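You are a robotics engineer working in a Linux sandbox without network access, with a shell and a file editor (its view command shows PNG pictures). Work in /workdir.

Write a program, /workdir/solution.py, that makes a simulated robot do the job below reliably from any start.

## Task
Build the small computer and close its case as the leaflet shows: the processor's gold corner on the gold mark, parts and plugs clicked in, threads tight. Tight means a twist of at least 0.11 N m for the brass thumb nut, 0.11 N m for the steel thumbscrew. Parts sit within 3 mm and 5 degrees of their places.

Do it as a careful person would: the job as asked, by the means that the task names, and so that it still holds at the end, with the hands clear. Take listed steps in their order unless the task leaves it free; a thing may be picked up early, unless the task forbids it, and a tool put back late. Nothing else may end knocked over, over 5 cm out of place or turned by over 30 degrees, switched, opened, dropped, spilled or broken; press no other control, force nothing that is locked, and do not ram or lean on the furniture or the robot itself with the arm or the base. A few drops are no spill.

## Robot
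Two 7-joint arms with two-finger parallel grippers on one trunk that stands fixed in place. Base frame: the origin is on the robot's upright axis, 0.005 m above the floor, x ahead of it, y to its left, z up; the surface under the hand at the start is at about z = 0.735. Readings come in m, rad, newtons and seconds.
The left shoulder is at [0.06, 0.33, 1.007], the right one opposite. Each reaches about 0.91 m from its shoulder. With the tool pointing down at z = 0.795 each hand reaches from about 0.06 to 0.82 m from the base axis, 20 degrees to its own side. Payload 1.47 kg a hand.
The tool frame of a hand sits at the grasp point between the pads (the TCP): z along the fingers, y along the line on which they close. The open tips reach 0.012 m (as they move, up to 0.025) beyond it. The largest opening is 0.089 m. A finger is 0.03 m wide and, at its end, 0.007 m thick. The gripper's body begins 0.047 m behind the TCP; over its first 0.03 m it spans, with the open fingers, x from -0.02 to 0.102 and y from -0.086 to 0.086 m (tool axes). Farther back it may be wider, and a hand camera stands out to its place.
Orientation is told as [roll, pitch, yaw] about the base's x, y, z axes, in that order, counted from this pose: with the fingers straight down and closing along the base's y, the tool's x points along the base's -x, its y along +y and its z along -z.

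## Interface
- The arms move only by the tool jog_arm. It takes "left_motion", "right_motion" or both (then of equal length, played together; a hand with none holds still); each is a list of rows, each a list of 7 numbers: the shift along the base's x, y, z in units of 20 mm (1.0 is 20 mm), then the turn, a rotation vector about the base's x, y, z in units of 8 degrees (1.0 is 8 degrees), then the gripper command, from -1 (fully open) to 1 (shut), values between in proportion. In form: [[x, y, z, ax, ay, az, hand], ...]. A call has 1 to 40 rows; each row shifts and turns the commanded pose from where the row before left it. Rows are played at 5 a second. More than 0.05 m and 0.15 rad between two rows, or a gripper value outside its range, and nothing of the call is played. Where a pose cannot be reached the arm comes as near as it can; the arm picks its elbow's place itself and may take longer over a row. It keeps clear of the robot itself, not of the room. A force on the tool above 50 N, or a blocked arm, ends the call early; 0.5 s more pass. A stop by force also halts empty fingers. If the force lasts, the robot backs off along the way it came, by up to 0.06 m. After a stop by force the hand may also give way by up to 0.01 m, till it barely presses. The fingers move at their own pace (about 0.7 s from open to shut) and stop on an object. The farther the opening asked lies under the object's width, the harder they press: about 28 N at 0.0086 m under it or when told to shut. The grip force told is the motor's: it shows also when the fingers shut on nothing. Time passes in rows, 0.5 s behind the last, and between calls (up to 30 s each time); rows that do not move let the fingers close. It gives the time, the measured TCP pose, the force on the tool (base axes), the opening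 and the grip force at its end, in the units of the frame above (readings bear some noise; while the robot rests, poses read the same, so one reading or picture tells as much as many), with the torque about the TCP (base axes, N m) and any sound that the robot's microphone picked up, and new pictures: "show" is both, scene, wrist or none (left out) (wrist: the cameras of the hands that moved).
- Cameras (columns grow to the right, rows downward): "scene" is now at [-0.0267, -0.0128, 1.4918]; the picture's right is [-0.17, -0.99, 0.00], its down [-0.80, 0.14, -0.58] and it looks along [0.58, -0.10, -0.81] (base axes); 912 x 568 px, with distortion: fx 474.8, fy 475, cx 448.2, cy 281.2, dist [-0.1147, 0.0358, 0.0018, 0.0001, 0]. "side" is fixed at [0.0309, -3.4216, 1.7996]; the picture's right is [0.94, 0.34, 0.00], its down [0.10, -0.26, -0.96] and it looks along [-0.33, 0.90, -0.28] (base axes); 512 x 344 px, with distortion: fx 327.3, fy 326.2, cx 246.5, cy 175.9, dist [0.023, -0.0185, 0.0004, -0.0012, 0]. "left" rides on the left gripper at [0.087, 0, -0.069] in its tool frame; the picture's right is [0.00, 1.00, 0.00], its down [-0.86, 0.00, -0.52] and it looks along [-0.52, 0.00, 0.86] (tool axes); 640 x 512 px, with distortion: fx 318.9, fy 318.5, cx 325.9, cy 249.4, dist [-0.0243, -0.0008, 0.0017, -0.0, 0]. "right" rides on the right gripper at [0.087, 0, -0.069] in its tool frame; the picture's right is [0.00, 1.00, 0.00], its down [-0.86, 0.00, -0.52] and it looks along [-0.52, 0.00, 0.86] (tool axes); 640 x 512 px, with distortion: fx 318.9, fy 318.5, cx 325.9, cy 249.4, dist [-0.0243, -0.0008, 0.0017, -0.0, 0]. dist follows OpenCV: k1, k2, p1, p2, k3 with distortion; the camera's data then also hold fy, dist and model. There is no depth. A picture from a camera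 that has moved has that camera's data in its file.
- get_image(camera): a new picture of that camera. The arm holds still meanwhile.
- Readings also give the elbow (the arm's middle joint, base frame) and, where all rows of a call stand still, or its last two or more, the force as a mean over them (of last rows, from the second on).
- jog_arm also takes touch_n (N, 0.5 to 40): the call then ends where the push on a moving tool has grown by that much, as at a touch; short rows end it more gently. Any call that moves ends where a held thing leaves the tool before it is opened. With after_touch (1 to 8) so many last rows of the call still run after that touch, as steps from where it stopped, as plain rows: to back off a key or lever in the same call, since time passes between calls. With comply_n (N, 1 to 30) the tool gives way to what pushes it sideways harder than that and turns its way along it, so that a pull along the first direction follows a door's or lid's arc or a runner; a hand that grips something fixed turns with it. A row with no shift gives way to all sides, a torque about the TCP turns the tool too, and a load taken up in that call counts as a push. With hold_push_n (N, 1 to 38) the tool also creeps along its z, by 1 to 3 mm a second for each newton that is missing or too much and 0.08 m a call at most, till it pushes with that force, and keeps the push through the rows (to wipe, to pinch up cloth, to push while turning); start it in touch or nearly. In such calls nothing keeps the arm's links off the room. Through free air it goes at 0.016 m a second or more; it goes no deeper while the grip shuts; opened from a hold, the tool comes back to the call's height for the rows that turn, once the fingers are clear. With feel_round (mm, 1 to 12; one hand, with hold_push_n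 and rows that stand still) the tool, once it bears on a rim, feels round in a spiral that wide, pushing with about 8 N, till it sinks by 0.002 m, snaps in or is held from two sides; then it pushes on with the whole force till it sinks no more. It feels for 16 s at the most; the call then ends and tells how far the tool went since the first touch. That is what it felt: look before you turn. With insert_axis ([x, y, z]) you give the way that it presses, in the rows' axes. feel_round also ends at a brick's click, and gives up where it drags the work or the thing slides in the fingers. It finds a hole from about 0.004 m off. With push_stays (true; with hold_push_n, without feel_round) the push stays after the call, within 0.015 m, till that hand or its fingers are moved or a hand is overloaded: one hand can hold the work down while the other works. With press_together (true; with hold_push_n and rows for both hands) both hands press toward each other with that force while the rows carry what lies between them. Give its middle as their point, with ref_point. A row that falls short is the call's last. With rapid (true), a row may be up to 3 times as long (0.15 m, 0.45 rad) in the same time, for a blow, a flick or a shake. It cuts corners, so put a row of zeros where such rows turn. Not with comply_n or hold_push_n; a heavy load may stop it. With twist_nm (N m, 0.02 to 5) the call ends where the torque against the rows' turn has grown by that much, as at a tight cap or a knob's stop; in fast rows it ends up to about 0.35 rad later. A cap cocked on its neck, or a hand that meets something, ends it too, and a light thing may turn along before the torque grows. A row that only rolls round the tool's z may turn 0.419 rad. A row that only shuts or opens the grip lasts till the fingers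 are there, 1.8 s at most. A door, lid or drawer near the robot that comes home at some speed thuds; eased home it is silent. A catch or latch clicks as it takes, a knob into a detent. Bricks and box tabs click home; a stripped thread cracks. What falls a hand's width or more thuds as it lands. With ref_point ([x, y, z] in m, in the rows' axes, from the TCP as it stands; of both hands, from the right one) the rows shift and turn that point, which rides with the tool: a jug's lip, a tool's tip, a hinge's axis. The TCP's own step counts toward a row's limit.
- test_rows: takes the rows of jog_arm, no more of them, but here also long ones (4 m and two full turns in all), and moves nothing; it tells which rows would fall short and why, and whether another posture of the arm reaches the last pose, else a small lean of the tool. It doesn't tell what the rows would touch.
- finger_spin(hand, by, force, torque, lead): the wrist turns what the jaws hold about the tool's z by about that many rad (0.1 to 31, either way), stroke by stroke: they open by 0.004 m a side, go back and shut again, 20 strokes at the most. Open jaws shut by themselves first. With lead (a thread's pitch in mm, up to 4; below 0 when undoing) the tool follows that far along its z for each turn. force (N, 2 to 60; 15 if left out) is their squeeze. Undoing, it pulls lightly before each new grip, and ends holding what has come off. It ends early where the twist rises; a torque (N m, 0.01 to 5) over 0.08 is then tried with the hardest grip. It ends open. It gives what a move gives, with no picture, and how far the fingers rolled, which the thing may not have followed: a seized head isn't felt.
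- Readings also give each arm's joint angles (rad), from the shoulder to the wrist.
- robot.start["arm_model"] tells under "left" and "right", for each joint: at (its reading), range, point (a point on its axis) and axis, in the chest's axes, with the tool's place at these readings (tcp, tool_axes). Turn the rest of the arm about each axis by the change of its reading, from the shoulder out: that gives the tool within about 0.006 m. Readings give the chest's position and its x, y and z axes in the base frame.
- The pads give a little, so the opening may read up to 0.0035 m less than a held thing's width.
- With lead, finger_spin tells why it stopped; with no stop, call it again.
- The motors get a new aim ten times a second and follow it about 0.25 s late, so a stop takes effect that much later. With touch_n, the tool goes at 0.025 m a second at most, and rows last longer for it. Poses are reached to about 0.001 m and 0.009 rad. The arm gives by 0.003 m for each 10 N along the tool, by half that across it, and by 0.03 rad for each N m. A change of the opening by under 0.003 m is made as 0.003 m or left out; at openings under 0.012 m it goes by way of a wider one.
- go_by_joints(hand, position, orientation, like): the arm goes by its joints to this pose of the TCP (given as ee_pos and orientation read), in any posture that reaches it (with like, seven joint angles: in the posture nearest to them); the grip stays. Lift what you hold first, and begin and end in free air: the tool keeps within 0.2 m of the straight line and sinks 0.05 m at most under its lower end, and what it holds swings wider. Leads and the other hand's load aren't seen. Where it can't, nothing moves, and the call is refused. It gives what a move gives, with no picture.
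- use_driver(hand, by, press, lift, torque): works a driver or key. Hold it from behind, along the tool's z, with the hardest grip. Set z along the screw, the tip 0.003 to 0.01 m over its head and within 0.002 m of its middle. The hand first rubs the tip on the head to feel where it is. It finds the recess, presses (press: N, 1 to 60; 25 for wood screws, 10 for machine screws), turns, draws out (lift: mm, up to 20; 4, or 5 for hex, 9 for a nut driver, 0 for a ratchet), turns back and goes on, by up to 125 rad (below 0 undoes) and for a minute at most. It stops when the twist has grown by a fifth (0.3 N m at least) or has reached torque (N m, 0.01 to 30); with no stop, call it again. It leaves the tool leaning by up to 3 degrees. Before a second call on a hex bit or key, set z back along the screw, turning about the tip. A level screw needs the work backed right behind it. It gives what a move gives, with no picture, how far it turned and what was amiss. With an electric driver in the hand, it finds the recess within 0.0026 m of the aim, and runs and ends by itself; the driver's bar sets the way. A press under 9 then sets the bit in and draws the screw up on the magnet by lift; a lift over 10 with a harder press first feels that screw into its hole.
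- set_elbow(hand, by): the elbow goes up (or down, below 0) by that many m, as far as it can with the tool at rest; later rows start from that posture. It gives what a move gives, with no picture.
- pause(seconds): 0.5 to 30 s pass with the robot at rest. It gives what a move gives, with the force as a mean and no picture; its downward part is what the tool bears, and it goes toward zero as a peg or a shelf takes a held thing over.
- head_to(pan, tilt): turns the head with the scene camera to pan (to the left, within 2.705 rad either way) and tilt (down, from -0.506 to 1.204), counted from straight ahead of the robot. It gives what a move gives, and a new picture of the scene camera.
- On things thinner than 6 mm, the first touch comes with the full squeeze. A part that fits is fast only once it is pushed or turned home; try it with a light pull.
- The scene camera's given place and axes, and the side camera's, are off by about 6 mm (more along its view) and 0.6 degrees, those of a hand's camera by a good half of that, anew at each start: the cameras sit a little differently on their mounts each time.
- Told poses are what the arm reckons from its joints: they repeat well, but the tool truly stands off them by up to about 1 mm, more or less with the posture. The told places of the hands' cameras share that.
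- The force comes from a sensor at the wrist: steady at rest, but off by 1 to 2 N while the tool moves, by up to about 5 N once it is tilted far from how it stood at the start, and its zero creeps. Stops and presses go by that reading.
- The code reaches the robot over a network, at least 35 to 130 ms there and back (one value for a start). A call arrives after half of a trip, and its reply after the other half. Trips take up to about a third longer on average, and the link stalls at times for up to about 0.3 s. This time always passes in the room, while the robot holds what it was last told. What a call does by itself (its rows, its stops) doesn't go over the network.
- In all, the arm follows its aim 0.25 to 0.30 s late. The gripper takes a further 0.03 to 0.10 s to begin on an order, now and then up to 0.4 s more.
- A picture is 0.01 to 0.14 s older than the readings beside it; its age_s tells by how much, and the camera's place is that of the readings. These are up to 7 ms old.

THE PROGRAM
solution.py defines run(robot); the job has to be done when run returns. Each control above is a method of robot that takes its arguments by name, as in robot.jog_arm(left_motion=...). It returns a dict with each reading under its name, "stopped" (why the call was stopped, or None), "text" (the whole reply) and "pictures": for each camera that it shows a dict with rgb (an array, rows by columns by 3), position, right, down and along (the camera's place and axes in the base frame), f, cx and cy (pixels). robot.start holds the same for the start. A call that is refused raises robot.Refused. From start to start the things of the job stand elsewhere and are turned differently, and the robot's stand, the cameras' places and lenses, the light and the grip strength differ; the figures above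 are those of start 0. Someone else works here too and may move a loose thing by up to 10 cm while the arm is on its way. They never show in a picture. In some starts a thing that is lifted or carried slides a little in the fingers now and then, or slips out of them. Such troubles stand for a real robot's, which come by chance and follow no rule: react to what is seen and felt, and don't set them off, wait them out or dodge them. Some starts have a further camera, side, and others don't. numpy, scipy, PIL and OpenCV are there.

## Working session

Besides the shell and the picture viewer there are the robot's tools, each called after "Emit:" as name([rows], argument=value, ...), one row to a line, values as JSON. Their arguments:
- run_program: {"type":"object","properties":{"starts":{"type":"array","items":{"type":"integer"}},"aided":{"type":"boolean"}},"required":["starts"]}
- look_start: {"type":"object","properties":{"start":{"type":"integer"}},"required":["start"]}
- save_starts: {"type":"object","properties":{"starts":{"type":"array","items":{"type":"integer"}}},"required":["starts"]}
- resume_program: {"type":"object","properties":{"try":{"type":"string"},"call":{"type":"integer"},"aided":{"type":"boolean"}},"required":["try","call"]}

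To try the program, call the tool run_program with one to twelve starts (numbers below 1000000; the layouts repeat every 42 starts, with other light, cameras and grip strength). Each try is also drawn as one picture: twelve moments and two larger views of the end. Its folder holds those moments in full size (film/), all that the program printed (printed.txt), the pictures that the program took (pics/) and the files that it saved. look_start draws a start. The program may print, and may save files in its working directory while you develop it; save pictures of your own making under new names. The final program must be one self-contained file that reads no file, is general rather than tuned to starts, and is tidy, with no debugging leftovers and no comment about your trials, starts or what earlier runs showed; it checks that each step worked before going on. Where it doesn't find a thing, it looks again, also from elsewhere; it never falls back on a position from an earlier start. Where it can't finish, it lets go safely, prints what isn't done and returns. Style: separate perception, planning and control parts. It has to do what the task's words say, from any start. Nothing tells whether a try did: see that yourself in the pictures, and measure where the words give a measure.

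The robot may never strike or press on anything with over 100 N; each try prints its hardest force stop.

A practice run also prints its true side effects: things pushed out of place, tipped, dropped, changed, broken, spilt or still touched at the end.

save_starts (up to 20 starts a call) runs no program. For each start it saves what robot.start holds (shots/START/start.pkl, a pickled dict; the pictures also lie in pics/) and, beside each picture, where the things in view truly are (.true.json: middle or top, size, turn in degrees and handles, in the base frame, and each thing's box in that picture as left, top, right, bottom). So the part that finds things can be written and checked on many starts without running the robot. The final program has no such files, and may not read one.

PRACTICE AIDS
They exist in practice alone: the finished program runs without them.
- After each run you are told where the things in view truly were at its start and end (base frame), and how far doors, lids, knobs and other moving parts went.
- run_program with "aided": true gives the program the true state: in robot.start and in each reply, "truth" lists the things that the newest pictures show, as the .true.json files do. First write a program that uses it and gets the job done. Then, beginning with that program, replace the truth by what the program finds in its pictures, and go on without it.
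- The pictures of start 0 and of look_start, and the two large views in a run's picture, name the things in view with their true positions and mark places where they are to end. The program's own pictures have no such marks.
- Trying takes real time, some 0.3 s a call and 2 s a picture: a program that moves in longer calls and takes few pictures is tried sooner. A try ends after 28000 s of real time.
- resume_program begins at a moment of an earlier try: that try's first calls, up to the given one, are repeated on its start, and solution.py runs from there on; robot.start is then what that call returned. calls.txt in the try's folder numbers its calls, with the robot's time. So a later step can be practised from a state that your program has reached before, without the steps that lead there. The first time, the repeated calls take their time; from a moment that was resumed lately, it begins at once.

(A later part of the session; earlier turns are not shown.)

```bash
cd /workdir && cat src/f_scene.py
```

```text
BENCH_HEIGHT = 0.738
BENCH_BY_CASE = shift_mm(-242, 645)
LEAST_MERIT, SURE_MERIT = 0.25, 0.42


class Scene:
    """Where the things are, as far as the pictures have shown."""

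    def __init__(self, parts):
        self.case, self.bench, self.leaflet, self.tray = (Thing(*named) for named in (
            ("case", CASE), ("bench", BENCH), ("leaflet", LEAFLET), ("tray", TRAY)))
        self.card_rack, self.disk_rack = Thing("card holder", CARD_RACK), Thing("disk holder", DISK_RACK)
        self.parts, self.hood = parts, next(part for part in parts if part.shape is HOOD)
        self.things = [self.case, self.bench, self.leaflet, self.tray, self.card_rack, self.disk_rack, *parts]

    @property
    def level(self):
        return self.case.T[2, 3]

    def scenery(self, *without):
        return Shape.join([FLOOR] + [thing.placed for thing in self.things if thing.T is not None and thing not in without])

    def held_by(self, thing):
        return [part for part in self.parts if part.home and part.home[0] == thing.name]

    def holder_of(self, part):
        return next((thing for thing in self.things if part in self.held_by(thing)), None)

    def loose_parts(self):
        return [part for part in self.parts if part.T is not None and not part.home and part is not self.hood]

    def is_behind_case(self, part):
        x, y, _ = apply(inverse(self.case.T) @ part.T, part.middle)
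        return x > 0.118 and abs(y) < 0.2

    def nearest_place(self, part):
        """Of the poses in the case that seat a part, the one nearest to how it stands."""
        return min((part.seat @ twin for twin in part.twins), key=lambda place: gap(self.case.T @ place, part.T)[1])

    def is_in_place(self, part, distance=0.002, angle=3 * DEG):
        return np.all(np.less(gap(self.case.T @ self.nearest_place(part), part.T), (distance + part.size / 100, angle)))

    def laden(self, thing):
        """The shape of a thing with the parts that it holds, and the scenery round them."""
        held = self.held_by(thing)
        return Shape.join([thing.shape, *(part.shape.at(part.home[1]) for part in held)]), self.scenery(thing, *held)

    def move(self, thing, T):
        """Gives a thing a new pose, or none; the parts that it holds go with it."""
        thing.T = T
        for part in self.held_by(thing):
            part.T = None if T is None else T @ part.home[1]

    def obstacles(self, *without):
        """Coarse boxes for the arms to keep off; until the case is found, room for any layout."""
        if self.case.T is None:
            walls = [WALLS[:1].at(flat_pose(x, 0.5, 0.7, yaw * DEG)) for x, yaw in ((0.1, 16), (0.65, -16))]
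            return Shape.join([TRUNK, *walls, Shape.of(box((150, 2000), 3000, (0, 900), GREY), box((720, 2000), 3000, (0, 1010), GREY))])
        boxes = [TRUNK, WALLS.at(self.bench.T), CASE_BULK.at(self.case.T)]
        if self.hood.T is None or self.disk_rack.T is None:
            boxes.append(BENCH.at(self.bench.T @ shift(z=0.16)))
        return Shape.join(boxes + [thing.bulk.at(thing.T) for thing in self.things[1:] if thing.T is not None and thing not in without
                                   and (thing.T[2, 3] < self.level + 0.06 or thing is self.hood)])

    def finger_obstacles(self, part, graze):
        """All that the fingers must keep off when they handle a part, less the depth by which they may graze it."""
        shape = Shape.join([self.scenery(part, self.bench), Shape.join([BENCH, WALLS]).at(self.bench.T @ shift_mm(z=-1))])
        shape.half -= graze
        return shape

    def find_case(self, views):
        """Finds the case roughly; the bench and the leaflet get a first place beside it."""
        ground = Shape.of(box(9000, 9000, (700, 725), BENCH_BLUE))
        T = sweep(CASE, shift(0.57, 0, BENCH_HEIGHT), 0.22, 30, views, ground)[1]
        fit = fit_shape(CASE, T, freedom(T, (7, 7, 9), (0.3, 0.3, 2)), clearest_views(views, CASE.at(T), ground, 1), ground, 5, 2)
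        log("find_case", round(fit.support, 2), fit.count, pp(fit.T))  #DEV
        if fit.support > 0.4 and fit.count > 500:
            self.case.T = flat_pose(*fit.T[:3, 3], yaw_of(fit.T))
            self.bench.T, self.leaflet.T = self.case.T @ BENCH_BY_CASE, self.case.T @ shift(0.18, 0.33)
        return self.case.T is not None

    def calibrate(self, views, shifts, turns):
        """Fits the case in each view, then solves for its pose and for the errors of the cameras' mounts."""
        mounts = list({id(view.mount): view.mount for view in views}.values())
        ground = FLOOR.at(shift(z=self.level))
        ground.colour = BENCH.colour
        fits = [fit_shape(CASE, self.case.T, freedom(self.case.T, shifts, turns), [view], ground, 5, 2) for view in views]
        usable = [(view, fit) for view, fit in zip(views, fits) if fit.count > 300 and fit.support > 0.4]
        arm_error = np.diag(np.repeat((0.35 * MM, 0.04 * DEG), 3) ** 2)
        weights = [np.linalg.cholesky(np.linalg.inv(9 * fit.covariance + arm_error)).T for _, fit in usable]

        def residuals(unknown):
            case, errors = twisted(self.case.T, unknown[:6]), unknown[6:].reshape(-1, 6)
            mount_of = {id(mount): twisted(np.eye(4), error) for mount, error in zip(mounts, errors)}
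            apart = [case[2, :2] / (0.03 * DEG), (errors / np.repeat((8 * MM, 0.5 * DEG), 3)).ravel()]
            for (view, fit), weight in zip(usable, weights):
                seen = view.told @ mount_of[id(view.mount)] @ inverse(view.T) @ fit.T
                apart.append(weight @ twist_between(case, seen))
                if view.touch is not None:
                    apart.append((apply(inverse(seen), view.touch)[2:] - BOARD_TOP * MM) / (0.1 * MM))
            return np.concatenate(apart)

        solution = least_squares(residuals, np.zeros(6 + 6 * len(mounts)), loss="soft_l1", x_scale=MM)
        log("calibrate", len(usable), np.array([f.support for f in fits]), "touch", np.array([apply(inverse(f.T), v.touch)[2] * 1e3 - 16 for v, f in usable if v.touch is not None]), "rms", np.sqrt(np.mean(solution.fun ** 2)).round(2), solution.x * 1e3)  #DEV
        change = twisted(self.case.T, solution.x[:6]) @ inverse(self.case.T)
        for thing in self.things:
            thing.T = None if thing.T is None else change @ thing.T
        for mount, error in zip(mounts, solution.x[6:].reshape(-1, 6)):
            mount[:] = twisted(np.eye(4), error)
        return all(sum(view.mount is mount for view, _ in usable) >= 4 for mount in mounts)

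    def fit(self, thing, guess, free, views, tries=1, trace=None):
        shape, scenery = self.laden(thing)
        views = clearest_views(views, shape.at(guess), scenery)
        fit = fit_shape(shape, guess, free, views, scenery, min(1.6 + 35 * thing.size, 6), tries)
        fit.colour = colour_agreement(shape.at(fit.T), views, scenery)
        fit.presence = trace.presence(fit.T) if trace else 0
        fit.doubts = sum(gap(T, fit.T)[0] < 0.006 for T in thing.misses) + 5 * (scenery.distance(apply(fit.T, thing.middle)) < -MM)
        return fit

    def anchor(self, views):
        """For each view, the correction that puts the case in its place: the arm's error. Follows the case if it has slid."""
        def fit_each():
            shape = Shape.join([CASE, HOOD.at(self.hood.home[1])]) if self.hood.seated else CASE
            scenery = self.scenery(self.case, self.hood.seated and self.hood)
            fits = [fit_shape(shape, self.case.T, freedom(self.case.T, 1.3, 0.18), [view], scenery, 5) for view in views]
            log("    anchor", *("%.2f %d %s" % (fit.support, fit.count, tw(self.case.T, fit.T)) for fit in fits))  #DEV
            return fits, max(fits, key=lambda fit: fit.count)

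        fits, widest = fit_each()
        if widest.count > 150 and widest.support < 0.4:
            found = self.search(self.case, [self.case.T], 0.11, 30, views)
            if found.support > widest.support + 0.08:
                self.move(self.case, flat_pose(*found.T[:2, 3], self.level, yaw_of(found.T)))
                fits, widest = fit_each()
        good = [fit.count > 80 and fit.support > 0.3 for fit in fits]
        drift = sum(twist_between(self.case.T, fit.T) * usable for fit, usable in zip(fits, good)) / 4
        self.move(self.case, twisted(self.case.T, drift * (1, 1, 0, 0, 0, 1)))
        return [self.case.T @ inverse(fit.T) if usable else np.eye(4) for fit, usable in zip(fits, good)]

    def follow(self, thing, views, shifts, turns, frame=None, further=4):
        """Fits a thing near where it is thought to be, or further off if it is not there; tells its support, or 0 if it is not seen."""
        frame = shift(*apply(thing.T, thing.middle)) if frame is None else frame
        free = freedom(thing.T, shifts, turns, frame)
        near, far = self.fit(thing, thing.T, free, views), self.fit(thing, thing.T, (free.T * further).T, views, 3)
        fit = max(near, far, key=lambda fit: fit.support * np.sqrt(max(near.count, far.count))
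                  - 0.17 * np.linalg.norm(twist_between(thing.T, fit.T) @ np.linalg.pinv(free)))
        log("    follow", thing.name, "near %.2f far %.2f c %.2f n %d" % (near.support, far.support, fit.colour, fit.count), "moved", tw(frame, fit.T @ inverse(thing.T) @ frame))  #DEV
        note_fit(self, thing, fit, views)  #DEV
        seen = (fit.support - 0.18) * np.sqrt(fit.count) > 1.2 and (fit.colour > 0.1 or fit.support > 0.45)
        if seen:
            self.move(thing, fit.T)
        return fit.support * seen

    def follow_held(self, part, views, pads):
        """Fits a part between the pads of a hand. If two views do not show it there, it may have swung far round between them."""
        support = self.follow(part, views, (1, 0.4, 1), (0.5, 2, 0.5), pads)
        if support < 0.3 and len(views) > 1:
            swung = (pads @ turn(Y * angle * DEG) @ inverse(pads) @ part.T for angle in (-50, -30, -10, 10, 30, 50))
            best = max((self.fit(part, T, freedom(T, (3, 0.5, 3), (0.5, 6, 0.5), pads), views, 3) for T in swung), key=lambda fit: fit.support)
            log("    swung %.2f" % best.support, tw(pads, best.T @ inverse(part.T) @ pads))  #DEV
            if best.support > 0.42:
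                part.T = best.T

    def is_perched(self, thing, T):
        """Whether a loose thing would lie on or lean against something other than the bench."""
        return thing.shape.at(T).corners()[:, 2].min() > self.level + 0.003 or thing.slant(T, thing.rests) > 10 * DEG

    def follow_resting(self, part, views):
        """Fits a part that rests on something, after the holder that it stands in; tells its support."""
        holder = self.holder_of(part)
        if holder not in (None, self.case) and not self.follow(holder, views, (1, 1, 0), (0, 0, 0.4)):
            return 0
        height, tilt = (0.7, 0.8) if not holder and self.is_perched(part, part.T) else (0.3, 0.1)
        return self.follow(part, views, (1.5, 1.5, height), (tilt, tilt, 0.05 / part.size), further=(4, 4, 1, 1, 1, 4))

    def settle(self, part, views):
        """Lets a loose part tilt or rise, if that fits the views clearly better."""
        frame = shift(*apply(part.T, part.middle))
        level, free = (self.fit(part, part.T, freedom(part.T, *play, frame), views, 3)
                       for play in (((2, 2, 0.1), (0, 0, 3)), (2, (4, 4, 3))))
        log("    settle", part.name, "%.2f %.2f" % (level.support, free.support), tw(part.T, level.T), tw(part.T, free.T))  #DEV
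        part.T = free.T if free.support > level.support + 0.08 else level.T

    def orient(self, part, views, doubted=False):
        """Adds what the views show of a part's markings to the evidence on its way round, and takes the likeliest way."""
        if part.shape in MARKINGS:
            markings, scenery = MARKINGS[part.shape], self.scenery(part)
            views = clearest_views(views, part.placed, scenery, 12 if part.shape is FAN else 4)
            scores = [sum(markings.likeness(part.T @ way, view, scenery) for view in views) for way in markings.ways]
            part.evidence = np.add(part.evidence, scores) - doubted * markings.doubt * np.eye(len(scores))[0]
            log("    orient", part.name, np.array(scores), part.evidence)  #DEV
            best = markings.ways[part.evidence.argmax()]
            part.home, part.origin = (place and (place[0], place[1] @ best) for place in (part.home, part.origin))
            self.relocate(part, part.T @ best)

    @staticmethod
    def relocate(part, T):
        """Gives a part a pose that may count its ways round otherwise. The evidence on them holds on if it has hardly moved."""
        kept = 0
        if part.shape in MARKINGS and part.T is not None:
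            ways = MARKINGS[part.shape].ways
            gaps = np.array([[gap(T @ new, part.T @ old) for old in ways] for new in ways])
            order = gaps[..., 1].argmin(1)
            kept = np.broadcast_to(part.evidence, len(ways))[order] * np.all(gaps[0, order[0]] < (0.015, 0.4))
        part.T, part.evidence = T, kept

    def search(self, thing, guesses, reach, leeway, views, trace=None):
        """The best fit of a thing that rests near one of the guesses."""
        shape, scenery = self.laden(thing)
        found = sorted((sweep(shape, T, reach, leeway, views, scenery, trace) for T in guesses), key=lambda hit: -hit[0])
        log("  swept", [((apply(T, thing.middle)[:2] * 1e3).astype(int).tolist(), round(s, 2)) for s, T in found[:4]])  #DEV
        fits, play = [Fit(None)], 1.2 + 8 * thing.size
        for score, T in found[:8 if trace else 3 + len(found) // 12]:
            if score > 0.6 * found[0][0]:
                height, tilt = (4, 7) if self.is_perched(thing, T) else (0.1, 0)
                free = freedom(T, (play, play, height), (tilt, tilt, 1.5 + 0.1 / thing.size), shift(*apply(T, thing.middle)))
                fits += [self.fit(thing, T @ way, free, views, 1, trace) for way in turns(1 + (thing is self.hood))]
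        fits.sort(key=lambda fit: -fit.merit)
        log("search", thing.name, *("(%.2f s%.2f c%.2f p%.2f n%d %s)" % (f.merit, f.support, f.colour, f.presence, f.count, (apply(f.T, thing.middle) * 1e3).round()) for f in fits[:3] if f.T is not None))  #DEV
        return fits[0]

    def find_near(self, thing, guesses, leeway, views):
        """Finds a large thing within some 14 cm of a guess, by a finer search if need be; tells whether it was found."""
        fit = self.search(thing, guesses, 0.14, leeway, views)
        if fit.support < 0.35:
            tiles = [shift(x, y) @ T for T in guesses for x, y in itertools.product((-0.085, 0, 0.085), repeat=2)]
            fit = max(fit, self.search(thing, tiles, 0.045, leeway, views), key=lambda fit: fit.support)
        if fit.support > 0.22:
            self.move(thing, fit.T)
        return fit.support > 0.22

    def find_fixtures(self, views):
        """Finds the bench, the leaflet, the hood and the holders, with the parts that stand in them."""
        self.move(self.case, self.case.T)
        self.bench.T, self.leaflet.T = self.case.T @ BENCH_BY_CASE, None
        self.bench.T = fit_shape(BENCH, self.bench.T, freedom(self.bench.T, (8, 8, 0), (0, 0, 0.3), self.case.T), views,
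                                 Shape.join([self.scenery(self.bench), TRUNK]), 12).T
        return all([self.find_near(thing, [self.case.T @ shift(x, y) for x in xs], leeway, views) for thing, xs, y, leeway in (
            (self.hood, (-0.08, 0.04, 0.16), -0.43, 90), (self.leaflet, (0.22,), 0.33, 15), (self.tray, (-0.17,), 0.11, 15),
            (self.disk_rack, (-0.1,), 0.42, 60), (self.card_rack, (0.08,), 0.37, 45))])

    def bench_spots(self, part, views):
        """The places on the bench that have a part's colours."""
        hiding = Shape.join([TRUNK, self.scenery(part, self.bench)[1:]])
        height = part.shape.at(part.rests[0]).centre[:, 2].max()
        grid = apply(self.bench.T, np.dstack(np.broadcast_arrays(*np.ogrid[0:0.6:0.003, -1.24:-0.01:0.003], height)))
        return colour_spots(part.shape, np.median(part.bounds.half), grid, views, hiding, 10 if part.pitch else 6) - height * Z

    def fit_at_home(self, part, views, trace):
        """The fit of a part in its holder, which is looked for first."""
        holder = self.holder_of(part)
        if not holder or holder is not self.case and not self.find_near(holder, [holder.T], 90, views):
            return Fit(None)
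        T = holder.T @ part.home[1]
        fit = self.fit(part, T, freedom(T, 1.5, 1.5), views, 2, trace)
        log("  at home", part.name, "s%.2f c%.2f p%.2f n%d" % (fit.support, fit.colour, fit.presence, fit.count), tw(T, fit.T))  #DEV
        fit.support += -0.1 if holder is self.case else 0.1
        return fit

    def find(self, part, views, trace=None):
        """Finds a part in its holder, where its trace is, or else lying or leaning on the bench; tells the merit of the best fit."""
        def enter(fit, merit):
            ranked.append((merit, fit))
            ranked.sort(key=lambda entry: -entry[0])

        def weigh(guesses, odds=1.0):
            fit = self.search(part, guesses, 0.008 if trace else 0.8 * min(part.size, 0.025), 180, views, trace)
            enter(fit, odds * fit.merit)

        ranked, at_home = [], self.fit_at_home(part, views, trace)
        enter(at_home, 1.1 * at_home.merit + 0.04)
        for T in part.misses[-1:]:
            unmoved = self.fit(part, T, freedom(T, 2, 3), views, 3, trace)
            enter(unmoved, 0.8 * unmoved.merit)
        if trace:
            weigh(trace.flat_poses())
            weigh(trace.tipped_poses(), 0.88)
        else:
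            places = self.bench_spots(part, views)
            for count, rest in enumerate(part.rests):
                if count < 2 or ranked[0][0] < SURE_MERIT + 0.08:
                    weigh([shift(*place) @ rest for place in places])
            for _, fit in ranked[:3]:
                if fit.merit > 0.6 * LEAST_MERIT and ranked[0][0] < SURE_MERIT:
                    foot = shift(*apply(fit.T, part.middle)[:2], part.shape.at(fit.T).corners()[:, 2].min())
                    weigh([foot @ T for T in part.leanings()], 0.88)
        best = ranked[0][1]
        if best.merit > LEAST_MERIT:
            if best is at_home:
                part.T = best.T
            else:
                self.relocate(part, best.T)
                part.home = None
                self.settle(part, views)
            part.astray = best.merit < SURE_MERIT
            self.orient(part, views)
        return best.merit
```

```bash
cd /workdir && cat src/r_hand.py && sed -n 1,60p dev/exp.py | cut -c1-220 && cat dev/t_far.py dev/t_far2.py | cut -c1-200
```

```text
# ======================================================================================
# Control: the hands, and the skills built from their moves
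# ======================================================================================

TOOL_DOWN = pose(np.diag([-1.0, 1.0, -1.0]))


def orientation_of(T):
    """A tool pose's roll, pitch and yaw as the robot counts them. Where they are not unique, any of them will do."""
    with warnings.catch_warnings():
        warnings.simplefilter("ignore")
        return Rotation.from_matrix((T @ TOOL_DOWN)[:3, :3]).as_euler("xyz")


class Failed(Exception):
    """A step did not work out."""


class Refusal(Failed):
    """The robot would not make a move."""


class Stuck(Exception):
    """A hand cannot get free, so the arms must not move any more."""


class Hand:
    """One arm with its gripper and camera. Both hands share the robot's latest readings."""

    def __init__(self, robot, side, readings):
        self.robot, self.side, self.readings = robot, side, readings
        chest = pose(Rotation.from_matrix(np.array(readings["chest axes"]).T).as_matrix(), readings["chest position"])
        self.kinematics = Kinematics(robot.start["arm_model"][side], chest)
        self.mount, self.error = np.eye(4), np.eye(4)
        self.aim, self.opening = self.T, self.width
        self.part, self.grip, self.fumbles = None, None, 0
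        self.clicked, self.trail = False, collections.deque(maxlen=8)

    def _reading(self, name):
        return np.array(self.readings[f"{self.side}_{name}"], float)

    @property
    def T(self):
        told = pose(Rotation.from_euler("xyz", self._reading("orientation")).as_matrix(), self._reading("ee_pos"))
        return self.error @ told @ TOOL_DOWN

    @property
    def joints(self):
        return self._reading("joint angles")

    @property
    def force(self):
        return self._reading("force")

    @property
    def width(self):
        return float(np.clip(self._reading("width"), 0, WIDEST))

    @property
    def load(self):
        """The box round the held part, in the tool's frame."""
        return self.part.bounds.at(inverse(self.grip.T)) if self.part else None

    @property
    def placed(self):
        return gripper_shape(self.width + bool(self.part) * MM).at(self.T)

    def correct(self, change):
        """Takes in by how much the tool truly stands off its reading; that holds until the arm swings elsewhere."""
        self.error, self.aim = rigid(change @ self.error), rigid(change @ self.aim)
        if self.part:
            self.part.T = self.T @ inverse(self.grip.T)

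    def _call(self, control, aim=None, **arguments):
        """Runs a control. The robot goes on from `aim`, or from where the tool is if the call ended early."""
        try:
            reply = getattr(self.robot, control)(**arguments)
        except self.robot.Refused as refusal:
            log("REFUSED", self.side, control, self.joints, {k: np.array(v) for k, v in arguments.items()}, self.readings["left_joint angles"], self.readings["right_joint angles"])  #DEV
            raise Refusal(f"the robot refused a move: {refusal}") from refusal
        self.readings.update(reply)
        reply["short"] = bool(reply["stopped"]) or any("out of reach" in name for name in reply)
        self.aim = self.T if aim is None or reply["short"] else aim
        if self.part:
            self.part.T = self.T @ inverse(self.grip.T)
        heard = str(reply.get("heard"))
        self.clicked = heard.rfind("snap") > heard.rfind("pop") or self.clicked and "pop" not in heard
        log_call(self, control, aim, arguments, reply)  #DEV
        if self.part and self.width < 0.5 * MM:
            self.part.astray, self.part = True, None
            raise Failed("it slipped out of the fingers")
        if self.part and self.width < self.grip.width - 6 * MM:
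            self.grip, self.fumbles = Grip(self.grip.T, self.width), np.inf
            raise Failed("it has twisted in the fingers")
        return reply

    def jog(self, targets, pace=0.2, rest=1, **options):
        """Moves straight through the poses at a pace in m/s, then rests for some rows."""
        grip, rows, before = float(np.clip(1 - self.opening / (WIDEST / 2), -1, 1)), [], self.aim
        for T in targets:
            step = step_between(before, T)
            count = int(np.ceil(max(np.linalg.norm(step[:3]) / (0.2 * pace), np.linalg.norm(step[3:]) / 0.12, 1e-6)))
            rows += [[*(step / count / np.repeat((0.02, 8 * DEG), 3)).tolist(), grip]] * count
            before = T
        rows += [[0.0] * 6 + [grip]] * rest
        for first in range(0, len(rows), 40):
            reply = self._call("jog_arm", before, **{f"{self.side}_motion": rows[first:first + 40]}, **options)
            if reply["short"]:
                break
        return reply

    def glide(self, *targets, **options):
        """Moves straight through free air."""
        if self.jog(targets, **options)["short"]:
            raise Failed(f"the {self.side} hand was stopped on its way")

    def swing(self, *route, halvings=4):
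        """Goes through postures by the joints. With a load the robot refuses some wide swings; those are made in halves."""
        for joints in route:
            self.correct(inverse(self.error))
            start, T = self.joints, self.kinematics.forward(joints)[0][0]
            try:
                if self._call("go_by_joints", T, hand=self.side, position=T[:3, 3].tolist(),
                              orientation=orientation_of(T).tolist(), like=joints.tolist())["short"]:
                    raise Failed(f"the {self.side} arm was stopped on its way")
                self.trail.append(start)
            except Refusal:
                if not halvings:
                    raise
                self.swing((start + joints) / 2, joints, halvings=halvings - 1)

    def touch(self, step, force, pace):
        """Goes on by a step, up to a touch; tells whether there was one."""
        return self.jog([shift(*step) @ self.aim], pace, touch_n=force)["short"]

    def loaded(self, T, force):
        """The aim at which the springy arm stands at a pose with that much more force on the tool."""
        return stepped(T, -self.kinematics.give(self.joints) @ force)

    def wiggle(self, T, radius):
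        """Circles round a pose, out to a radius and back, while pressing down lightly."""
        ways = [min(1, 3 * share, 3 - 3 * share) * bearing(1080 * share) for share in np.linspace(0, 1, 25)]
        self.jog([self.loaded(shift(*radius * way) @ T, 3.5 * Z - 1.5 * way) for way in ways], rest=2)

    def bear_down(self, force, zero):
        """Presses straight down with about that force."""
        self.jog([self.loaded(self.aim, force * Z + zero - self.force)], pace=0.02, rest=2)

    def ease(self):
        """Takes all force off without moving."""
        self.jog([self.T], pace=0.04, rest=2)

    def set_opening(self, opening):
        if abs(opening - self.opening) > MM:
            self.opening = opening
            self.jog([])

    def let_go(self, opening):
        self.part = None
        self.set_opening(opening)

    def look(self, partner):
        picture = self.robot.get_image(camera=self.side)["pictures"][self.side]
        view = View(picture, self.mount, Shape.join([self.placed, partner.placed]), self.joints)
        view.told = self.error @ view.told
        save_view(view, self)  #DEV
        return view
ONLY={67:'card fan',72:'card fan',70:'memory!',73:'fan hood thumbscrew',85:'hood thumbscrew',86:'hood thumbscrew',84:'proc! sink!',71:'right_memory! fan!',87:'proc cooler thumb_nut'}; ATTEMPTS=8; SKIP=True; SEED=2
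def run(robot):
    N=int(os.getcwd().split('start')[-1]); B=Builder(Tap(robot)); known='/workdir/known/%d.pkl'%N
    if SKIP and os.path.exists(known):
        M,F=pickle.load(open(known,'rb'))
        for h in B.hands: h.mount[:]=M[h.side]
        for t,T in zip(B.scene.things,F): t.T=T
        for h in B.hands: B.park(h)
    else:
        persist(B.survey); pickle.dump(({h.side:h.mount for h in B.hands},[t.T for t in B.scene.things]),open(known,'wb'))
    pickle.dump(({h.side:h.mount for h in B.hands},B.scene.case.T),open('cal.pkl','wb')); pickle.dump([t.T for t in B.scene.things],open('found.pkl','wb'))
    pickle.dump({k:v for k,v in robot.start.items() if k!='pictures'},open(known.replace('.pkl','_start.pkl'),'wb'))
    log('survey cpu',time.process_time())
    for part in B.scene.parts:
        if spec(N,part) is None: continue
        TAG[0]=part.name.replace(' ','-'); log('PART',part.name,'cpu %.0f'%time.process_time()); before(B,part,N)
        try: persist(B.install,part)
        except Stuck as x: print('STUCK',part.name); [B.look(h) for h in B.hands]; return
        except Exception as x:
            print('FAILED',part.name,repr(x)[:80]); log('GAVE UP',traceback.format_exc())
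            for h in B.hands:
                if h.part:
                    B.look(h)
                    if part.meeting is not None: return
                    try: persist(B.set_aside,h)
                    except Failed: h.let_go(h.width+0.01); h.jog([shift(z=0.05)@h.aim]); part.T=None
    persist(B.stand_clear); log('END cpu',time.process_time())
def spec(N,part): return next((o for o in ONLY[N].split() if o.split('!')[0].replace('_',' ') in part.name),None)
class Tap:
    def __init__(s,r): s.r=r
    def __getattr__(s,k): return getattr(s.r,k)
    def get_image(s,**k):
        d=s.r.get_image(**k)
        if d.get('truth'): pickle.dump(d['truth'],open('u_%03d.pkl'%(NCALL[0]+1),'wb'))
        return d
ARM={}; ASIDE=set(); _lift,_swing,_put=Builder.lift,Hand.swing,Builder.put_in
def armed(h): return (ARM.get(h.part) or [0])[0]
def drop(h):
    p=h.part; log('DROP',p.name,pp(h.T)); ARM[p].pop(0)
    h.set_opening(min(h.width+0.008,WIDEST)); h.jog([],rest=2); h.set_opening(0)
def lift(B,h,height):
    _lift(B,h,height); m=armed(h)
    if m<0: h.jog([shift(z=-m)@h.aim],touch_n=7) if h.part.meeting is not None else h.glide(shift(z=-m)@h.aim); drop(h)
def swing(h,*route,**k):
    m=armed(h)
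    if m>0 and route:
        way=[h.joints,*route]; x=m*len(route); i=int(x); _swing(h,*way[1:i+1],way[i]+(way[i+1]-way[i])*(x-i)); drop(h)
    _swing(h,*route,**k)
def put(B,st):
    p=st.hand.part
    if p not in ASIDE: return _put(B,st)
    B.set_aside(st.hand); B.search(p); p.seat=inverse(B.scene.case.T)@p.T; p.seated=True
Builder.lift,Hand.swing,Builder.put_in=lift,swing,put
def before(B,part,N):
    o=spec(N,part); r=np.random.default_rng([SEED,N,B.scene.parts.index(part)])
    if '~' in o: ASIDE.add(part)
    ARM[part]=[-r.uniform(0.002,0.02) if part.meeting is not None else -r.uniform(0.001,0.1) if r.random()<0.45 or part is B.scene.hood else r.uniform(0.1,0.9) for _ in range(o.count('!'))]
exec(open('/workdir/dev/lab.py').read())
exec(open('/workdir/dev/fake.py').read())
B,S,P,hood=state(89,'hood')
S.move(S.case,S.case.T@shift(x=-0.03))
screw=S.parts[-2]
h=B.hands[1]
for closed in (0,1):
  if closed: hood.T=S.case.T@hood.seat; hood.seated=True; hood.home=('case',hood.seat)
  for xy in ((.891,-.109),(.92,-.073),(.90,0.0),(.94,-0.15)):
    print('closed',closed,xy)
    reach=P.reach(h,P.parked[B.hands[0]],screw); sc=S.finger_obstacles(screw,0)
    for lean in (20,26,33,40,47,55,63):
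        row=[]
        for az in (-30,-15,0,15,30,45,60):
            best=np.inf
            along=-bearing(180+az,lean)
            for g in pinch(np.array((*xy,S.level+0.004+0.0155*np.sin(lean*DEG)))/MM,along,unit(np.cross(Z,along)),18):
                T=g.T
                o,c=finger_room([T,backward(T,.02),backward(T,APPROACH)],g.width,sc)
                if np.isfinite(c): c+=reach.posture([reach.above(backward(T,APPROACH)),T])[1]
                else: c=99
                best=min(best,c)
            row.append(best)
        print('  ',lean,np.array(row))
exec(open('/workdir/dev/lab.py').read())
exec(open('/workdir/dev/fake.py').read())
B,S,P,hood=state(89,'hood')
S.move(S.case,S.case.T@shift(x=-0.03))
screw=S.parts[-2]
h=B.hands[1]
print(h.kinematics.low,h.kinematics.high)
for xy in ((.891,-.109),(.92,-.073)):
    reach=P.reach(h,P.parked[B.hands[0]],screw); sc=S.finger_obstacles(screw,0)
    for lean in (20,26,33,40,47,55,63):
        row=[]
        for az in (-15,0,15,30,45,60):
            along=-bearing(180+az,lean); n=0; rm=-99; mg=0
            for g in pinch(np.array((*xy,S.level+0.004+0.0155*np.sin(lean*DEG)))/MM,along,unit(np.cross(Z,along)),18):
                Q=h.kinematics.postures(g.T); n=max(n,len(Q))
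                if len(Q): rm=max(rm,reach.room(Q,False).min(1).max()*1e3); mg=max(mg,Q[:,3].max())
            row.append('%3d %4.0f %.2f|'%(n,rm,mg))
        print('  ',lean,*row)
```

```bash
cd /workdir && cat src/b_solids.py | sed -n 40,153p && grep -n "POWER_PLUG\|DATA_PLUG\|^SCREW\|^PROCESSOR" -A2 src/c1_shapes.py | cut -c1-200; cat dev/lab.py dev/fake.py | cut -c1-200
```

```text
    CORNERS = np.array(list(itertools.product((-1, 1), repeat=3)))

    def __init__(self, T, half, colour, is_round, sharp, hard):
        self.T, self.half, self.colour, self.round, self.sharp, self.hard = T, half, colour, is_round, sharp, hard
        self.R, self.centre, self.radius = T[:, :3, :3], T[:, :3, 3], np.linalg.norm(half, axis=1)

    @classmethod
    def of(cls, *groups):
        return cls(*(np.array([getattr(s, name) for group in groups for s in group]) for name in cls.FIELDS))

    @classmethod
    def join(cls, shapes):
        return cls(*(np.concatenate([getattr(s, name) for s in shapes]) for name in cls.FIELDS))

    def __len__(self):
        return len(self.T)

    def __getitem__(self, which):
        return Shape(*(getattr(self, name)[which] for name in self.FIELDS))

    def at(self, T):
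        return Shape(T @ self.T, self.half, self.colour, self.round, self.sharp, self.hard)

    def corners(self):
        return (np.einsum("nij,nkj->nki", self.R, self.half[:, None] * self.CORNERS) + self.centre[:, None]).reshape(-1, 3)

    def inner_points(self, count):
        """Points scattered through the solids, and the solid of each."""
        random, volume = np.random.default_rng(0), np.prod(self.half + MM, 1)
        solids = random.choice(len(self), count, p=volume / volume.sum())
        offsets = self.half[solids] * random.uniform(-0.8, 0.8, (count, 3))
        return self.centre[solids] + np.einsum("nij,nj->ni", self.R[solids], offsets), solids

    def bounds(self):
        """The one box, along the frame's axes, that holds all the solids."""
        corners = self.corners() / MM
        return Shape.of(box(*zip(corners.min(0), corners.max(0)), self.colour[0], sharp=False))

    def distance(self, points):
        """How far each point is from the nearest solid, taken as a box."""
        beyond = np.array([np.abs(points @ axis - np.sum(self.centre.T * axis, 0)) - half for axis, half in zip(self.R.T, self.half.T)])
        return (np.sqrt(np.sum(np.maximum(beyond, 0) ** 2, 0)) + np.minimum(beyond.max(0), 0)).min(-1)

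    def cast(self, origin, rays):
        """For each unit ray: the distance to the first solid, its index (-1: none) and the normal there."""
        toward = self.centre - origin
        beyond = np.sum(toward ** 2, 1) - self.radius ** 2
        ray, solid = np.nonzero(rays @ toward.T >= np.where(beyond > 0, np.sqrt(np.abs(beyond)), -np.inf))
        start, half, is_round = -np.einsum("nji,nj->ni", self.R, toward)[solid], self.half[solid], self.round[solid]
        way = np.einsum("nji,nj->ni", self.R[solid], rays[ray]) + 1e-12
        middle, extent = -start / way, half / np.abs(way)
        o, d = start[is_round, :2], way[is_round, :2]
        speed = np.sum(d * d, 1)
        nearest = -np.sum(o * d, 1) / speed
        chord = nearest ** 2 - (np.sum(o * o, 1) - half[is_round, 0] ** 2) / speed
        middle[is_round, :2] = nearest[:, None]
        extent[is_round, :2] = (np.sign(chord) * np.sqrt(np.abs(chord)))[:, None]
        enter = middle - extent
        near = enter.max(1)
        hits = np.flatnonzero((near < (middle + extent).min(1)) & (near > 0))
        hits = hits[np.argsort(-near[hits])]
        first = np.full(len(rays), -1)
        first[ray[hits]] = hits
        found = first >= 0
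        first = first[found]
        face = enter[first].argmax(1)
        local = -np.sign(way[first]) * np.eye(3)[face]
        curved = is_round[first] & (face < 2)
        local[curved] = unit((start[first] + way[first] * near[first, None]) * (1, 1, 0))[curved]
        distance, index, normal = np.full(len(rays), np.inf), np.full(len(rays), -1), np.zeros((len(rays), 3))
        distance[found], index[found] = near[first], solid[first]
        normal[found] = np.einsum("nij,nj->ni", self.R[solid[first]], local)
        return distance, index, normal

    def outline(self, eye, spacing):
        """Points on the edges of the sharp solids, spaced by an angle from the eye: place, tangent, solid."""
        points, tangents, owners = [], [], []
        for i in np.flatnonzero(self.sharp):
            half, seen_from = self.half[i], self.R[i].T @ (eye - self.centre[i])
            step = spacing * max(np.linalg.norm(seen_from), 0.08)
            along = [(np.arange(n) + 0.5) / n * 2 - 1 if n else np.zeros(0) for n in (2 * half / step + 0.3).astype(int)]
            if self.round[i]:
                angles = np.linspace(0, 2 * np.pi, max(8, int(2 * np.pi * half[0] / step)), endpoint=False)
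                grazing = np.arctan2(seen_from[1], seen_from[0]) \
                    + np.array([-1, 1]) * np.arccos(min(1, half[0] / (np.hypot(*seen_from[:2]) + 1e-9)))
                a = np.r_[angles, angles, np.repeat(grazing, len(along[2]))]
                p = np.c_[np.cos(a), np.sin(a), np.r_[np.repeat((-1, 1), len(angles)), along[2], along[2]]]
                t = np.where((np.abs(p[:, 2:]) == 1), p[:, [1, 0, 2]] * (-1, 1, 0), Z)
            else:
                axis = np.repeat(np.arange(3), [4 * len(a) for a in along])
                p = np.c_[np.repeat(np.concatenate(along), 4), np.tile(self.CORNERS[:4, 1:], (len(axis) // 4, 1))]
                p, t = np.take_along_axis(p, (np.arange(3) - axis[:, None]) % 3, 1), np.eye(3)[axis]
            points.append((p * half) @ self.R[i].T + self.centre[i])
            tangents.append(t @ self.R[i].T)
            owners.append(np.full(len(p), i))
        return np.concatenate(points), np.concatenate(tangents), np.concatenate(owners)

    def clearance(self, other, enough=0.03):
        """A lower bound of the distance to another shape (below 0: they overlap), by separating axes."""
        offset = np.einsum("bji,abj->abi", other.R, self.centre[:, None] - other.centre)
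        rough = np.linalg.norm(np.maximum(np.abs(offset) - other.half, 0), axis=2) - self.radius[:, None]
        a, b = np.nonzero((rough < enough) & self.hard[:, None] & other.hard)
        if not len(a):
            return enough
        A, B = self.R[a].transpose(0, 2, 1), other.R[b].transpose(0, 2, 1)
        axes = np.concatenate([A, B, unit(np.cross(A[:, :, None], B[:, None]).reshape(-1, 9, 3) + 1e-7)], 1)

        def extent(R, half, is_round):
            parts = np.abs(axes @ R) * half[:, None]
            return np.where(is_round[:, None], np.hypot(parts[..., 0], parts[..., 1]), parts[..., :2].sum(2)) + parts[..., 2]

        apart = np.abs(np.einsum("nki,ni->nk", axes, self.centre[a] - other.centre[b])) \
            - extent(self.R[a], self.half[a], self.round[a]) - extent(other.R[b], other.half[b], other.round[b])
        return min(enough, apart.max(1).min())
104:PROCESSOR = Shape.of(box(40, 40, (0, 1.9), CARD_GREEN), box(37, 37, (1.9, 4.8), (185, 182, 185)))
105-COOLER = Shape.of(box(58, 57, (3, 25.5), ZINC), box(58, 58, (25.5, 39.8), BLACK), box(36, 36, (0, 3), ORANGE, sharp=False),
106-                  box(106, 16, (1.5, 3.2), STEEL), spot(44, 0, 3.2, 5), spot(-44, 0, 3.2, 5), spot(0, 0, 39.8, 22, DARK))
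--
109:SCREW = Shape.of(rod(0, 0, (0, 8.3), 3.5, NICKEL), rod(0, 0, (8.3, 12), 10.5, NICKEL), thumb_head(12, 21.5, 22, NICKEL))
110-CELL = Shape.of(moved(shift_mm(z=10) @ turn(Y * np.pi / 2), rod(0, 0, 3.2, 20, STEEL)))
111-MEMORY = Shape.of(box(133, 1.4, (0, 31.5), BOARD_GREEN), box(124, 6.8, (8, 34), BLUE))
--
114:POWER_PLUG = Shape.of(box(50, 9.2, (0, 7.2), BLACK), box(52, 10.6, (7.2, 29.3), DARK), rod(0, 0, (29.3, 37), 6.8, DARK))
115:DATA_PLUG = Shape.of(box(14, 4.9, (0, 7.2), BLACK), box(15.7, 7.6, (7.2, 29.3), RED), rod(0, 0, (29.3, 34.5), 6, RED))
import glob,os,sys,pickle,time
os.makedirs('/tmp/t',exist_ok=True); os.chdir('/tmp/t')
for _f in sorted(glob.glob('/workdir/src/*.py'))+['/workdir/dev/devlog.py']: exec(compile(open(_f).read(),_f,'exec'))
os.chdir('/workdir'); sys.path.insert(0,'/workdir/dev')
from tools import mont
np.set_printoptions(precision=2,suppress=True,linewidth=200,legacy='1.25')
log=print
def load_view(f,mounts=None):
    d=pickle.load(open(f,'rb')); v=View.__new__(View); v.touch=None; v.__dict__.update(d); v.blinds=Shape(*d['blinds']); v.mount=np.eye(4) if mounts is None else mounts[v.side]; v.name=os.path.basenam
def load_run(run,mounts=None,pat='*'):
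    return sorted((load_view(f,mounts) for f in glob.glob(f'/workdir/runs/{run}/v_{pat}.pkl')),key=lambda v:v.n)
def gam(im,g=0.7): return (255*(im/255.)**g).astype(np.uint8)
def upright(v,im):
    d=v.T[2,:2] if v.T[2,2]>-0.95 else v.T[0,:2]
    if abs(d[1])>abs(d[0]): return np.ascontiguousarray(im if d[1]<0 else im[::-1,::-1])
    return np.ascontiguousarray(np.rot90(im,1 if d[0]>0 else -1))
def onz(v,uv,z):
    n=cv2.undistortPoints(np.array(uv,float).reshape(-1,1,2),v.K,v.dist).reshape(-1,2); r=np.c_[n,np.ones(len(n))]@v.T[:3,:3].T
    return v.eye+r*((z-v.eye[2])/r[:,2])[:,None]
def overlay(v,S,scenery,scale=3,g=0.7,crop=None,pad=8,size=None,dots=True):
    e=Edges(v,S,scenery,2.5)
    if not len(e.points): crop=crop or (0,0,640,512)
    x0,y0,x1,y1=crop or (*np.maximum(e.pixels.min(0)-pad,0).astype(int),*(e.pixels.max(0)+pad).astype(int))
    if size: scale=size/max(x1-x0,y1-y0)
    im=cv2.resize(gam(v.rgb[y0:y1,x0:x1,::-1],g),None,fx=scale,fy=scale,interpolation=cv2.INTER_CUBIC)
    if len(e.points) and dots:
        pl,st=peaks(e.response(3)); ok=(st*(abs(pl)<0.8)).max(1)>0.4
        for q,o in zip((e.pixels-(x0,y0)+.5)*scale-.5,ok): cv2.circle(im,tuple((q*8).astype(int)),7 if scale>1.5 else 3,(255,255,0) if o else (255,0,255),-1,cv2.LINE_8,3)
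    return upright(v,im)
class Fake:
    """kinematic stand-in"""
    class Refused(Exception): pass
    def __init__(s,i):
        s.start=pickle.load(open(f'/workdir/shots/{i}/start.pkl' if i<12 else f'/workdir/known/{i}_start.pkl','rb')); s.d=dict(s.start,stopped=None); s.d.pop('arm_model'); s.d['pictures']=pickle.load(
    def go_by_joints(s,hand,position,orientation,like): s.d.update({hand+'_ee_pos':position,hand+'_orientation':orientation,hand+'_joint angles':like}); s.d['time']+=2.5; s.d['stopped']=None; return d
    def jog_arm(s,**k):
        far={}
        for side,h in s.H.items():
            T=h.T
            for r in k.get(side+'_motion',[]):
                T=pose((turn(np.array(r[3:6])*8*DEG)@T)[:3,:3],T[:3,3]+np.array(r[:3])*.02); s.d[side+'_width']=max((1-r[6])*WIDEST/2,s.w.get(side,0)); s.d['time']+=.2
            if side+'_motion' in k:
                Q=h.kinematics.postures(T)
                while not len(Q): T=stepped(T,0.2*step_between(T,h.T)); Q=h.kinematics.postures(T); far['out of reach']=1
                q=Q[np.abs(Q-h.joints).max(1).argmin()]
                s.go_by_joints(side,T[:3,3],Rotation.from_matrix((T@TOOL_DOWN)[:3,:3]).as_euler('xyz'),q); s.d['time']-=2
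        s.last=str(k.keys()); return dict(s.d,stopped='twist' if 'twist_nm' in k else None,**far)
    last=''; w={}
    def finger_spin(s,**k): return dict(s.d,stopped='torque asked')
    def get_image(s,camera): return s.d
def dry(i,run,only=()):
    global save_view,ATTEMPTS
    save_view=lambda *a:None; ATTEMPTS=4
    R=Fake(i); B=Builder(R); S=B.scene; F=pickle.load(open(f'/workdir/known/{i}.pkl','rb'))[1]
    def fc(v): S.case.T=F[0]; S.bench.T=F[1]; S.leaflet.T=F[0]@shift(.18,.33); return True
    def ff(v):
        log('views',len(v))
        for t,T in zip(S.things,F): t.T=T
        return True
    S.find_case=fc; S.calibrate=lambda *v:True; S.orient=lambda *a:None; S.find_fixtures=ff; B.track_down=lambda p:False; S.find=lambda p,v,t=None:setattr(p,'astray',False) or 1; S.follow=lambda *a,**
    g=B.grasp
    def grasp(st,p,*a): R.w[st.hand.side]=st.grip.width; return g(st,p,*a)
    B.grasp=grasp; S.settle=lambda *a:None; sd=B.screw_down; B.screw_down=lambda *a:sd(*a) or True; ph=B.press_home; B.press_home=lambda p:ph(p) or B.planner.pressing(p) is not None
    def pr(h,*a): h.clicked=True; return 0
    B.press=pr; B.start_thread=lambda h:None; ld=B.lay_down
    def lay(h):
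        p=h.part; ld(h); m=apply(p.T,p.middle); r=min((flat_pose(0,0,S.level,a*DEG)@r for r in p.rests for a in range(0,360,5)),key=lambda T:min(gap(T@w,p.T)[1] for w in p.twins)); p.T=shift(*(m-apply
    B.lay_down=lay
    B.survey()
    for p in S.parts:
        t=time.time(); log('PART',p.name)
        try:
            if not only or any(o in p.name for o in only): persist(B.install,p)
        except Exception as e: log('GAVEUP',p.name,e if isinstance(e,Failed) else traceback.format_exc())
        for h in B.hands: h.part=None
        p.T=S.case.T@p.seat; p.seated=True; p.home=('case',p.seat); log('  cpu %.1f'%(time.time()-t))
    log('calls',NCALL[0],'time',R.d['time']); return B
def state(i,upto=None):
    """builder with the scene of start i, parts before `upto` seated, hands parked"""
    global save_view
    save_view=lambda *a:None
    R=Fake(i); B=Builder(R); S=B.scene
    for t,T in zip(S.things,pickle.load(open(f'/workdir/known/{i}.pkl','rb'))[1]): t.T=T
    for h in B.hands: h.swing(B.planner.parked[h])
    for p in S.parts:
        if upto is None or upto in p.name: return B,S,B.planner,p
        p.T=S.case.T@p.seat; p.seated=True; p.home=('case',p.seat)
```

```bash
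cd /workdir && cat src/c0_gripper.py | cut -c1-200; export OMP_NUM_THREADS=1; time python3 dev/t_far.py 2>&1 | tail -66
```

```text
BLACK, DARK, GREY, STEEL, WHITE = (22, 22, 22), (48, 48, 50), (135, 138, 148), (150, 150, 145), (215, 212, 200)
BOARD_GREEN, CARD_GREEN, RED, BLUE = (25, 70, 38), (30, 100, 50), (175, 35, 32), (45, 90, 175)
BRASS, ORANGE, BENCH_BLUE, ZINC = (175, 130, 45), (180, 100, 40), (125, 170, 205), (105, 108, 105)

NICKEL, COPPER = (150, 142, 125), (105, 60, 20)
WIDEST = 0.0888
CAMERA_ON_TOOL = facing((-0.517, 0, 0.856), Y, (0.087, 0, -0.069))


def strut(a, b, thickness, width):
    """A link of the gripper between two points (y, z) in mm."""
    a, b = np.array(a), np.array(b)
    link = box(width, np.linalg.norm(b - a) + 0.8 * thickness, thickness, DARK, sharp=False)
    return moved(shift_mm(0, *(a + b) / 2) @ turn(X * np.arctan2(*(b - a)[::-1])), link)


def tip_reach(opening):
    """How far the finger tips stand beyond the TCP: they swing on links 55 mm long."""
    return np.sqrt(0.055 ** 2 - (opening / 2 - 0.009) ** 2) - 0.0299


@functools.lru_cache(200)
def gripper_shape(opening):
    """The hand in its tool frame; the two pads come first."""
    h, t = opening / 2 / MM, tip_reach(opening) / MM
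    pivot, knuckle, elbow = (h + 9.5, t - 45), (h + 26, t - 60), (48 + h - h * h / 170, -42 - 0.2 * h - h * h / 125)
    finger = (box(31, (h, h + 6.8), (t - 39, t), DARK, sharp=False)
              + box(17, (h + 6, h + 13), (t - 42, t - 6), DARK, sharp=False)
              + strut(pivot, knuckle, 14, 17) + strut(knuckle, elbow, 12, 14) + strut(pivot, (20, -76), 13, 27))
    body = (box((-24, 31), 102, (-77, -48), WHITE, sharp=False) + box(98, 106, (-150, -77), WHITE, sharp=False)
            + rod(0, 0, (-250, -150), 90, WHITE, sharp=False))
    camera = box(29, 30, 29, DARK, sharp=False) + box((-70, 0), 14, 14, DARK, sharp=False)
    fingers = [solid for pair in zip(finger, moved(turn(Z * np.pi), finger)) for solid in pair]
    return Shape.of(fingers, body, moved(shift_mm(94, 0, -82) @ turn(Y * -31 * DEG), camera))
      #1 t=2.5 L go_  p [ 400.  340. 1130.] err [0. 0. 0.] F [0. 0. 0.] w 88.8   q [-0.48 -0.47  0.32  2.    0.14  1.6  -0.18]
      #2 t=5.0 R go_  p [ 400. -430. 1130.] err [0. 0. 0.] F [0. 0. 0.] w 88.8   q [-0.22 -0.39 -0.05  1.96 -0.02  1.57 -0.27]
closed 0 (0.891, -0.109)
   20 [inf inf inf inf inf inf inf]
   26 [inf inf inf inf inf inf inf]
   33 [inf inf inf inf inf inf inf]
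   40 [inf 99. 99. inf inf inf inf]
   47 [99. 99. 99. 99. inf inf 99.]
   55 [99 99 99 99 99 99 99]
   63 [99 99 99 99 99 99 99]
closed 0 (0.92, -0.073)
   20 [inf inf inf inf inf inf inf]
   26 [99. inf inf inf inf inf inf]
   33 [99. inf inf inf inf inf inf]
   40 [99. inf inf inf inf inf inf]
   47 [99. inf inf inf inf inf inf]
   55 [99 99 99 99 99 99 99]
   63 [99 99 99 99 99 99 99]
closed 0 (0.9, 0.0)
   20 [99 99 99 99 99 99 99]
   26 [99 99 99 99 99 99 99]
   33 [99 99 99 99 99 99 99]
   40 [99 99 99 99 99 99 99]
   47 [99 99 99 99 99 99 99]
   55 [99 99 99 99 99 99 99]
   63 [99 99 99 99 99 99 99]
closed 0 (0.94, -0.15)
   20 [inf inf inf inf inf inf 99.]
   26 [inf inf inf inf inf inf 99.]
   33 [inf inf inf inf inf 99. 99.]
   40 [inf inf inf inf inf 99. 99.]
   47 [inf inf inf inf inf 99. 99.]
   55 [99 99 99 99 99 99 99]
   63 [99 99 99 99 99 99 99]
closed 1 (0.891, -0.109)
   20 [inf inf inf inf inf inf inf]
   26 [inf inf inf inf inf inf inf]
   33 [inf inf inf inf inf inf inf]
   40 [inf 99. 99. inf inf inf inf]
   47 [99. 99. 99. 99. inf inf inf]
   55 [99 99 99 99 99 99 99]
   63 [99 99 99 99 99 99 99]
closed 1 (0.92, -0.073)
   20 [inf inf inf inf inf inf inf]
   26 [99. inf inf inf inf inf inf]
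   33 [99. inf inf inf inf inf inf]
   40 [99. inf inf inf inf inf inf]
   47 [99. inf inf inf inf inf inf]
   55 [99 99 99 99 99 99 99]
   63 [99 99 99 99 99 99 99]
closed 1 (0.9, 0.0)
   20 [99 99 99 99 99 99 99]
   26 [99 99 99 99 99 99 99]
   33 [99 99 99 99 99 99 99]
   40 [99 99 99 99 99 99 99]
   47 [99 99 99 99 99 99 99]
   55 [99 99 99 99 99 99 99]
   63 [99 99 99 99 99 99 99]
closed 1 (0.94, -0.15)
   20 [inf inf inf inf inf inf inf]
   26 [inf inf inf inf inf inf inf]
   33 [inf inf inf inf inf inf inf]
   40 [inf inf inf inf inf inf inf]
   47 [inf inf inf inf inf inf inf]
   55 [99 99 99 99 99 99 99]
   63 [99 99 99 99 99 99 99]
real	0m5.557s
user	0m5.307s
sys	0m0.130s
```

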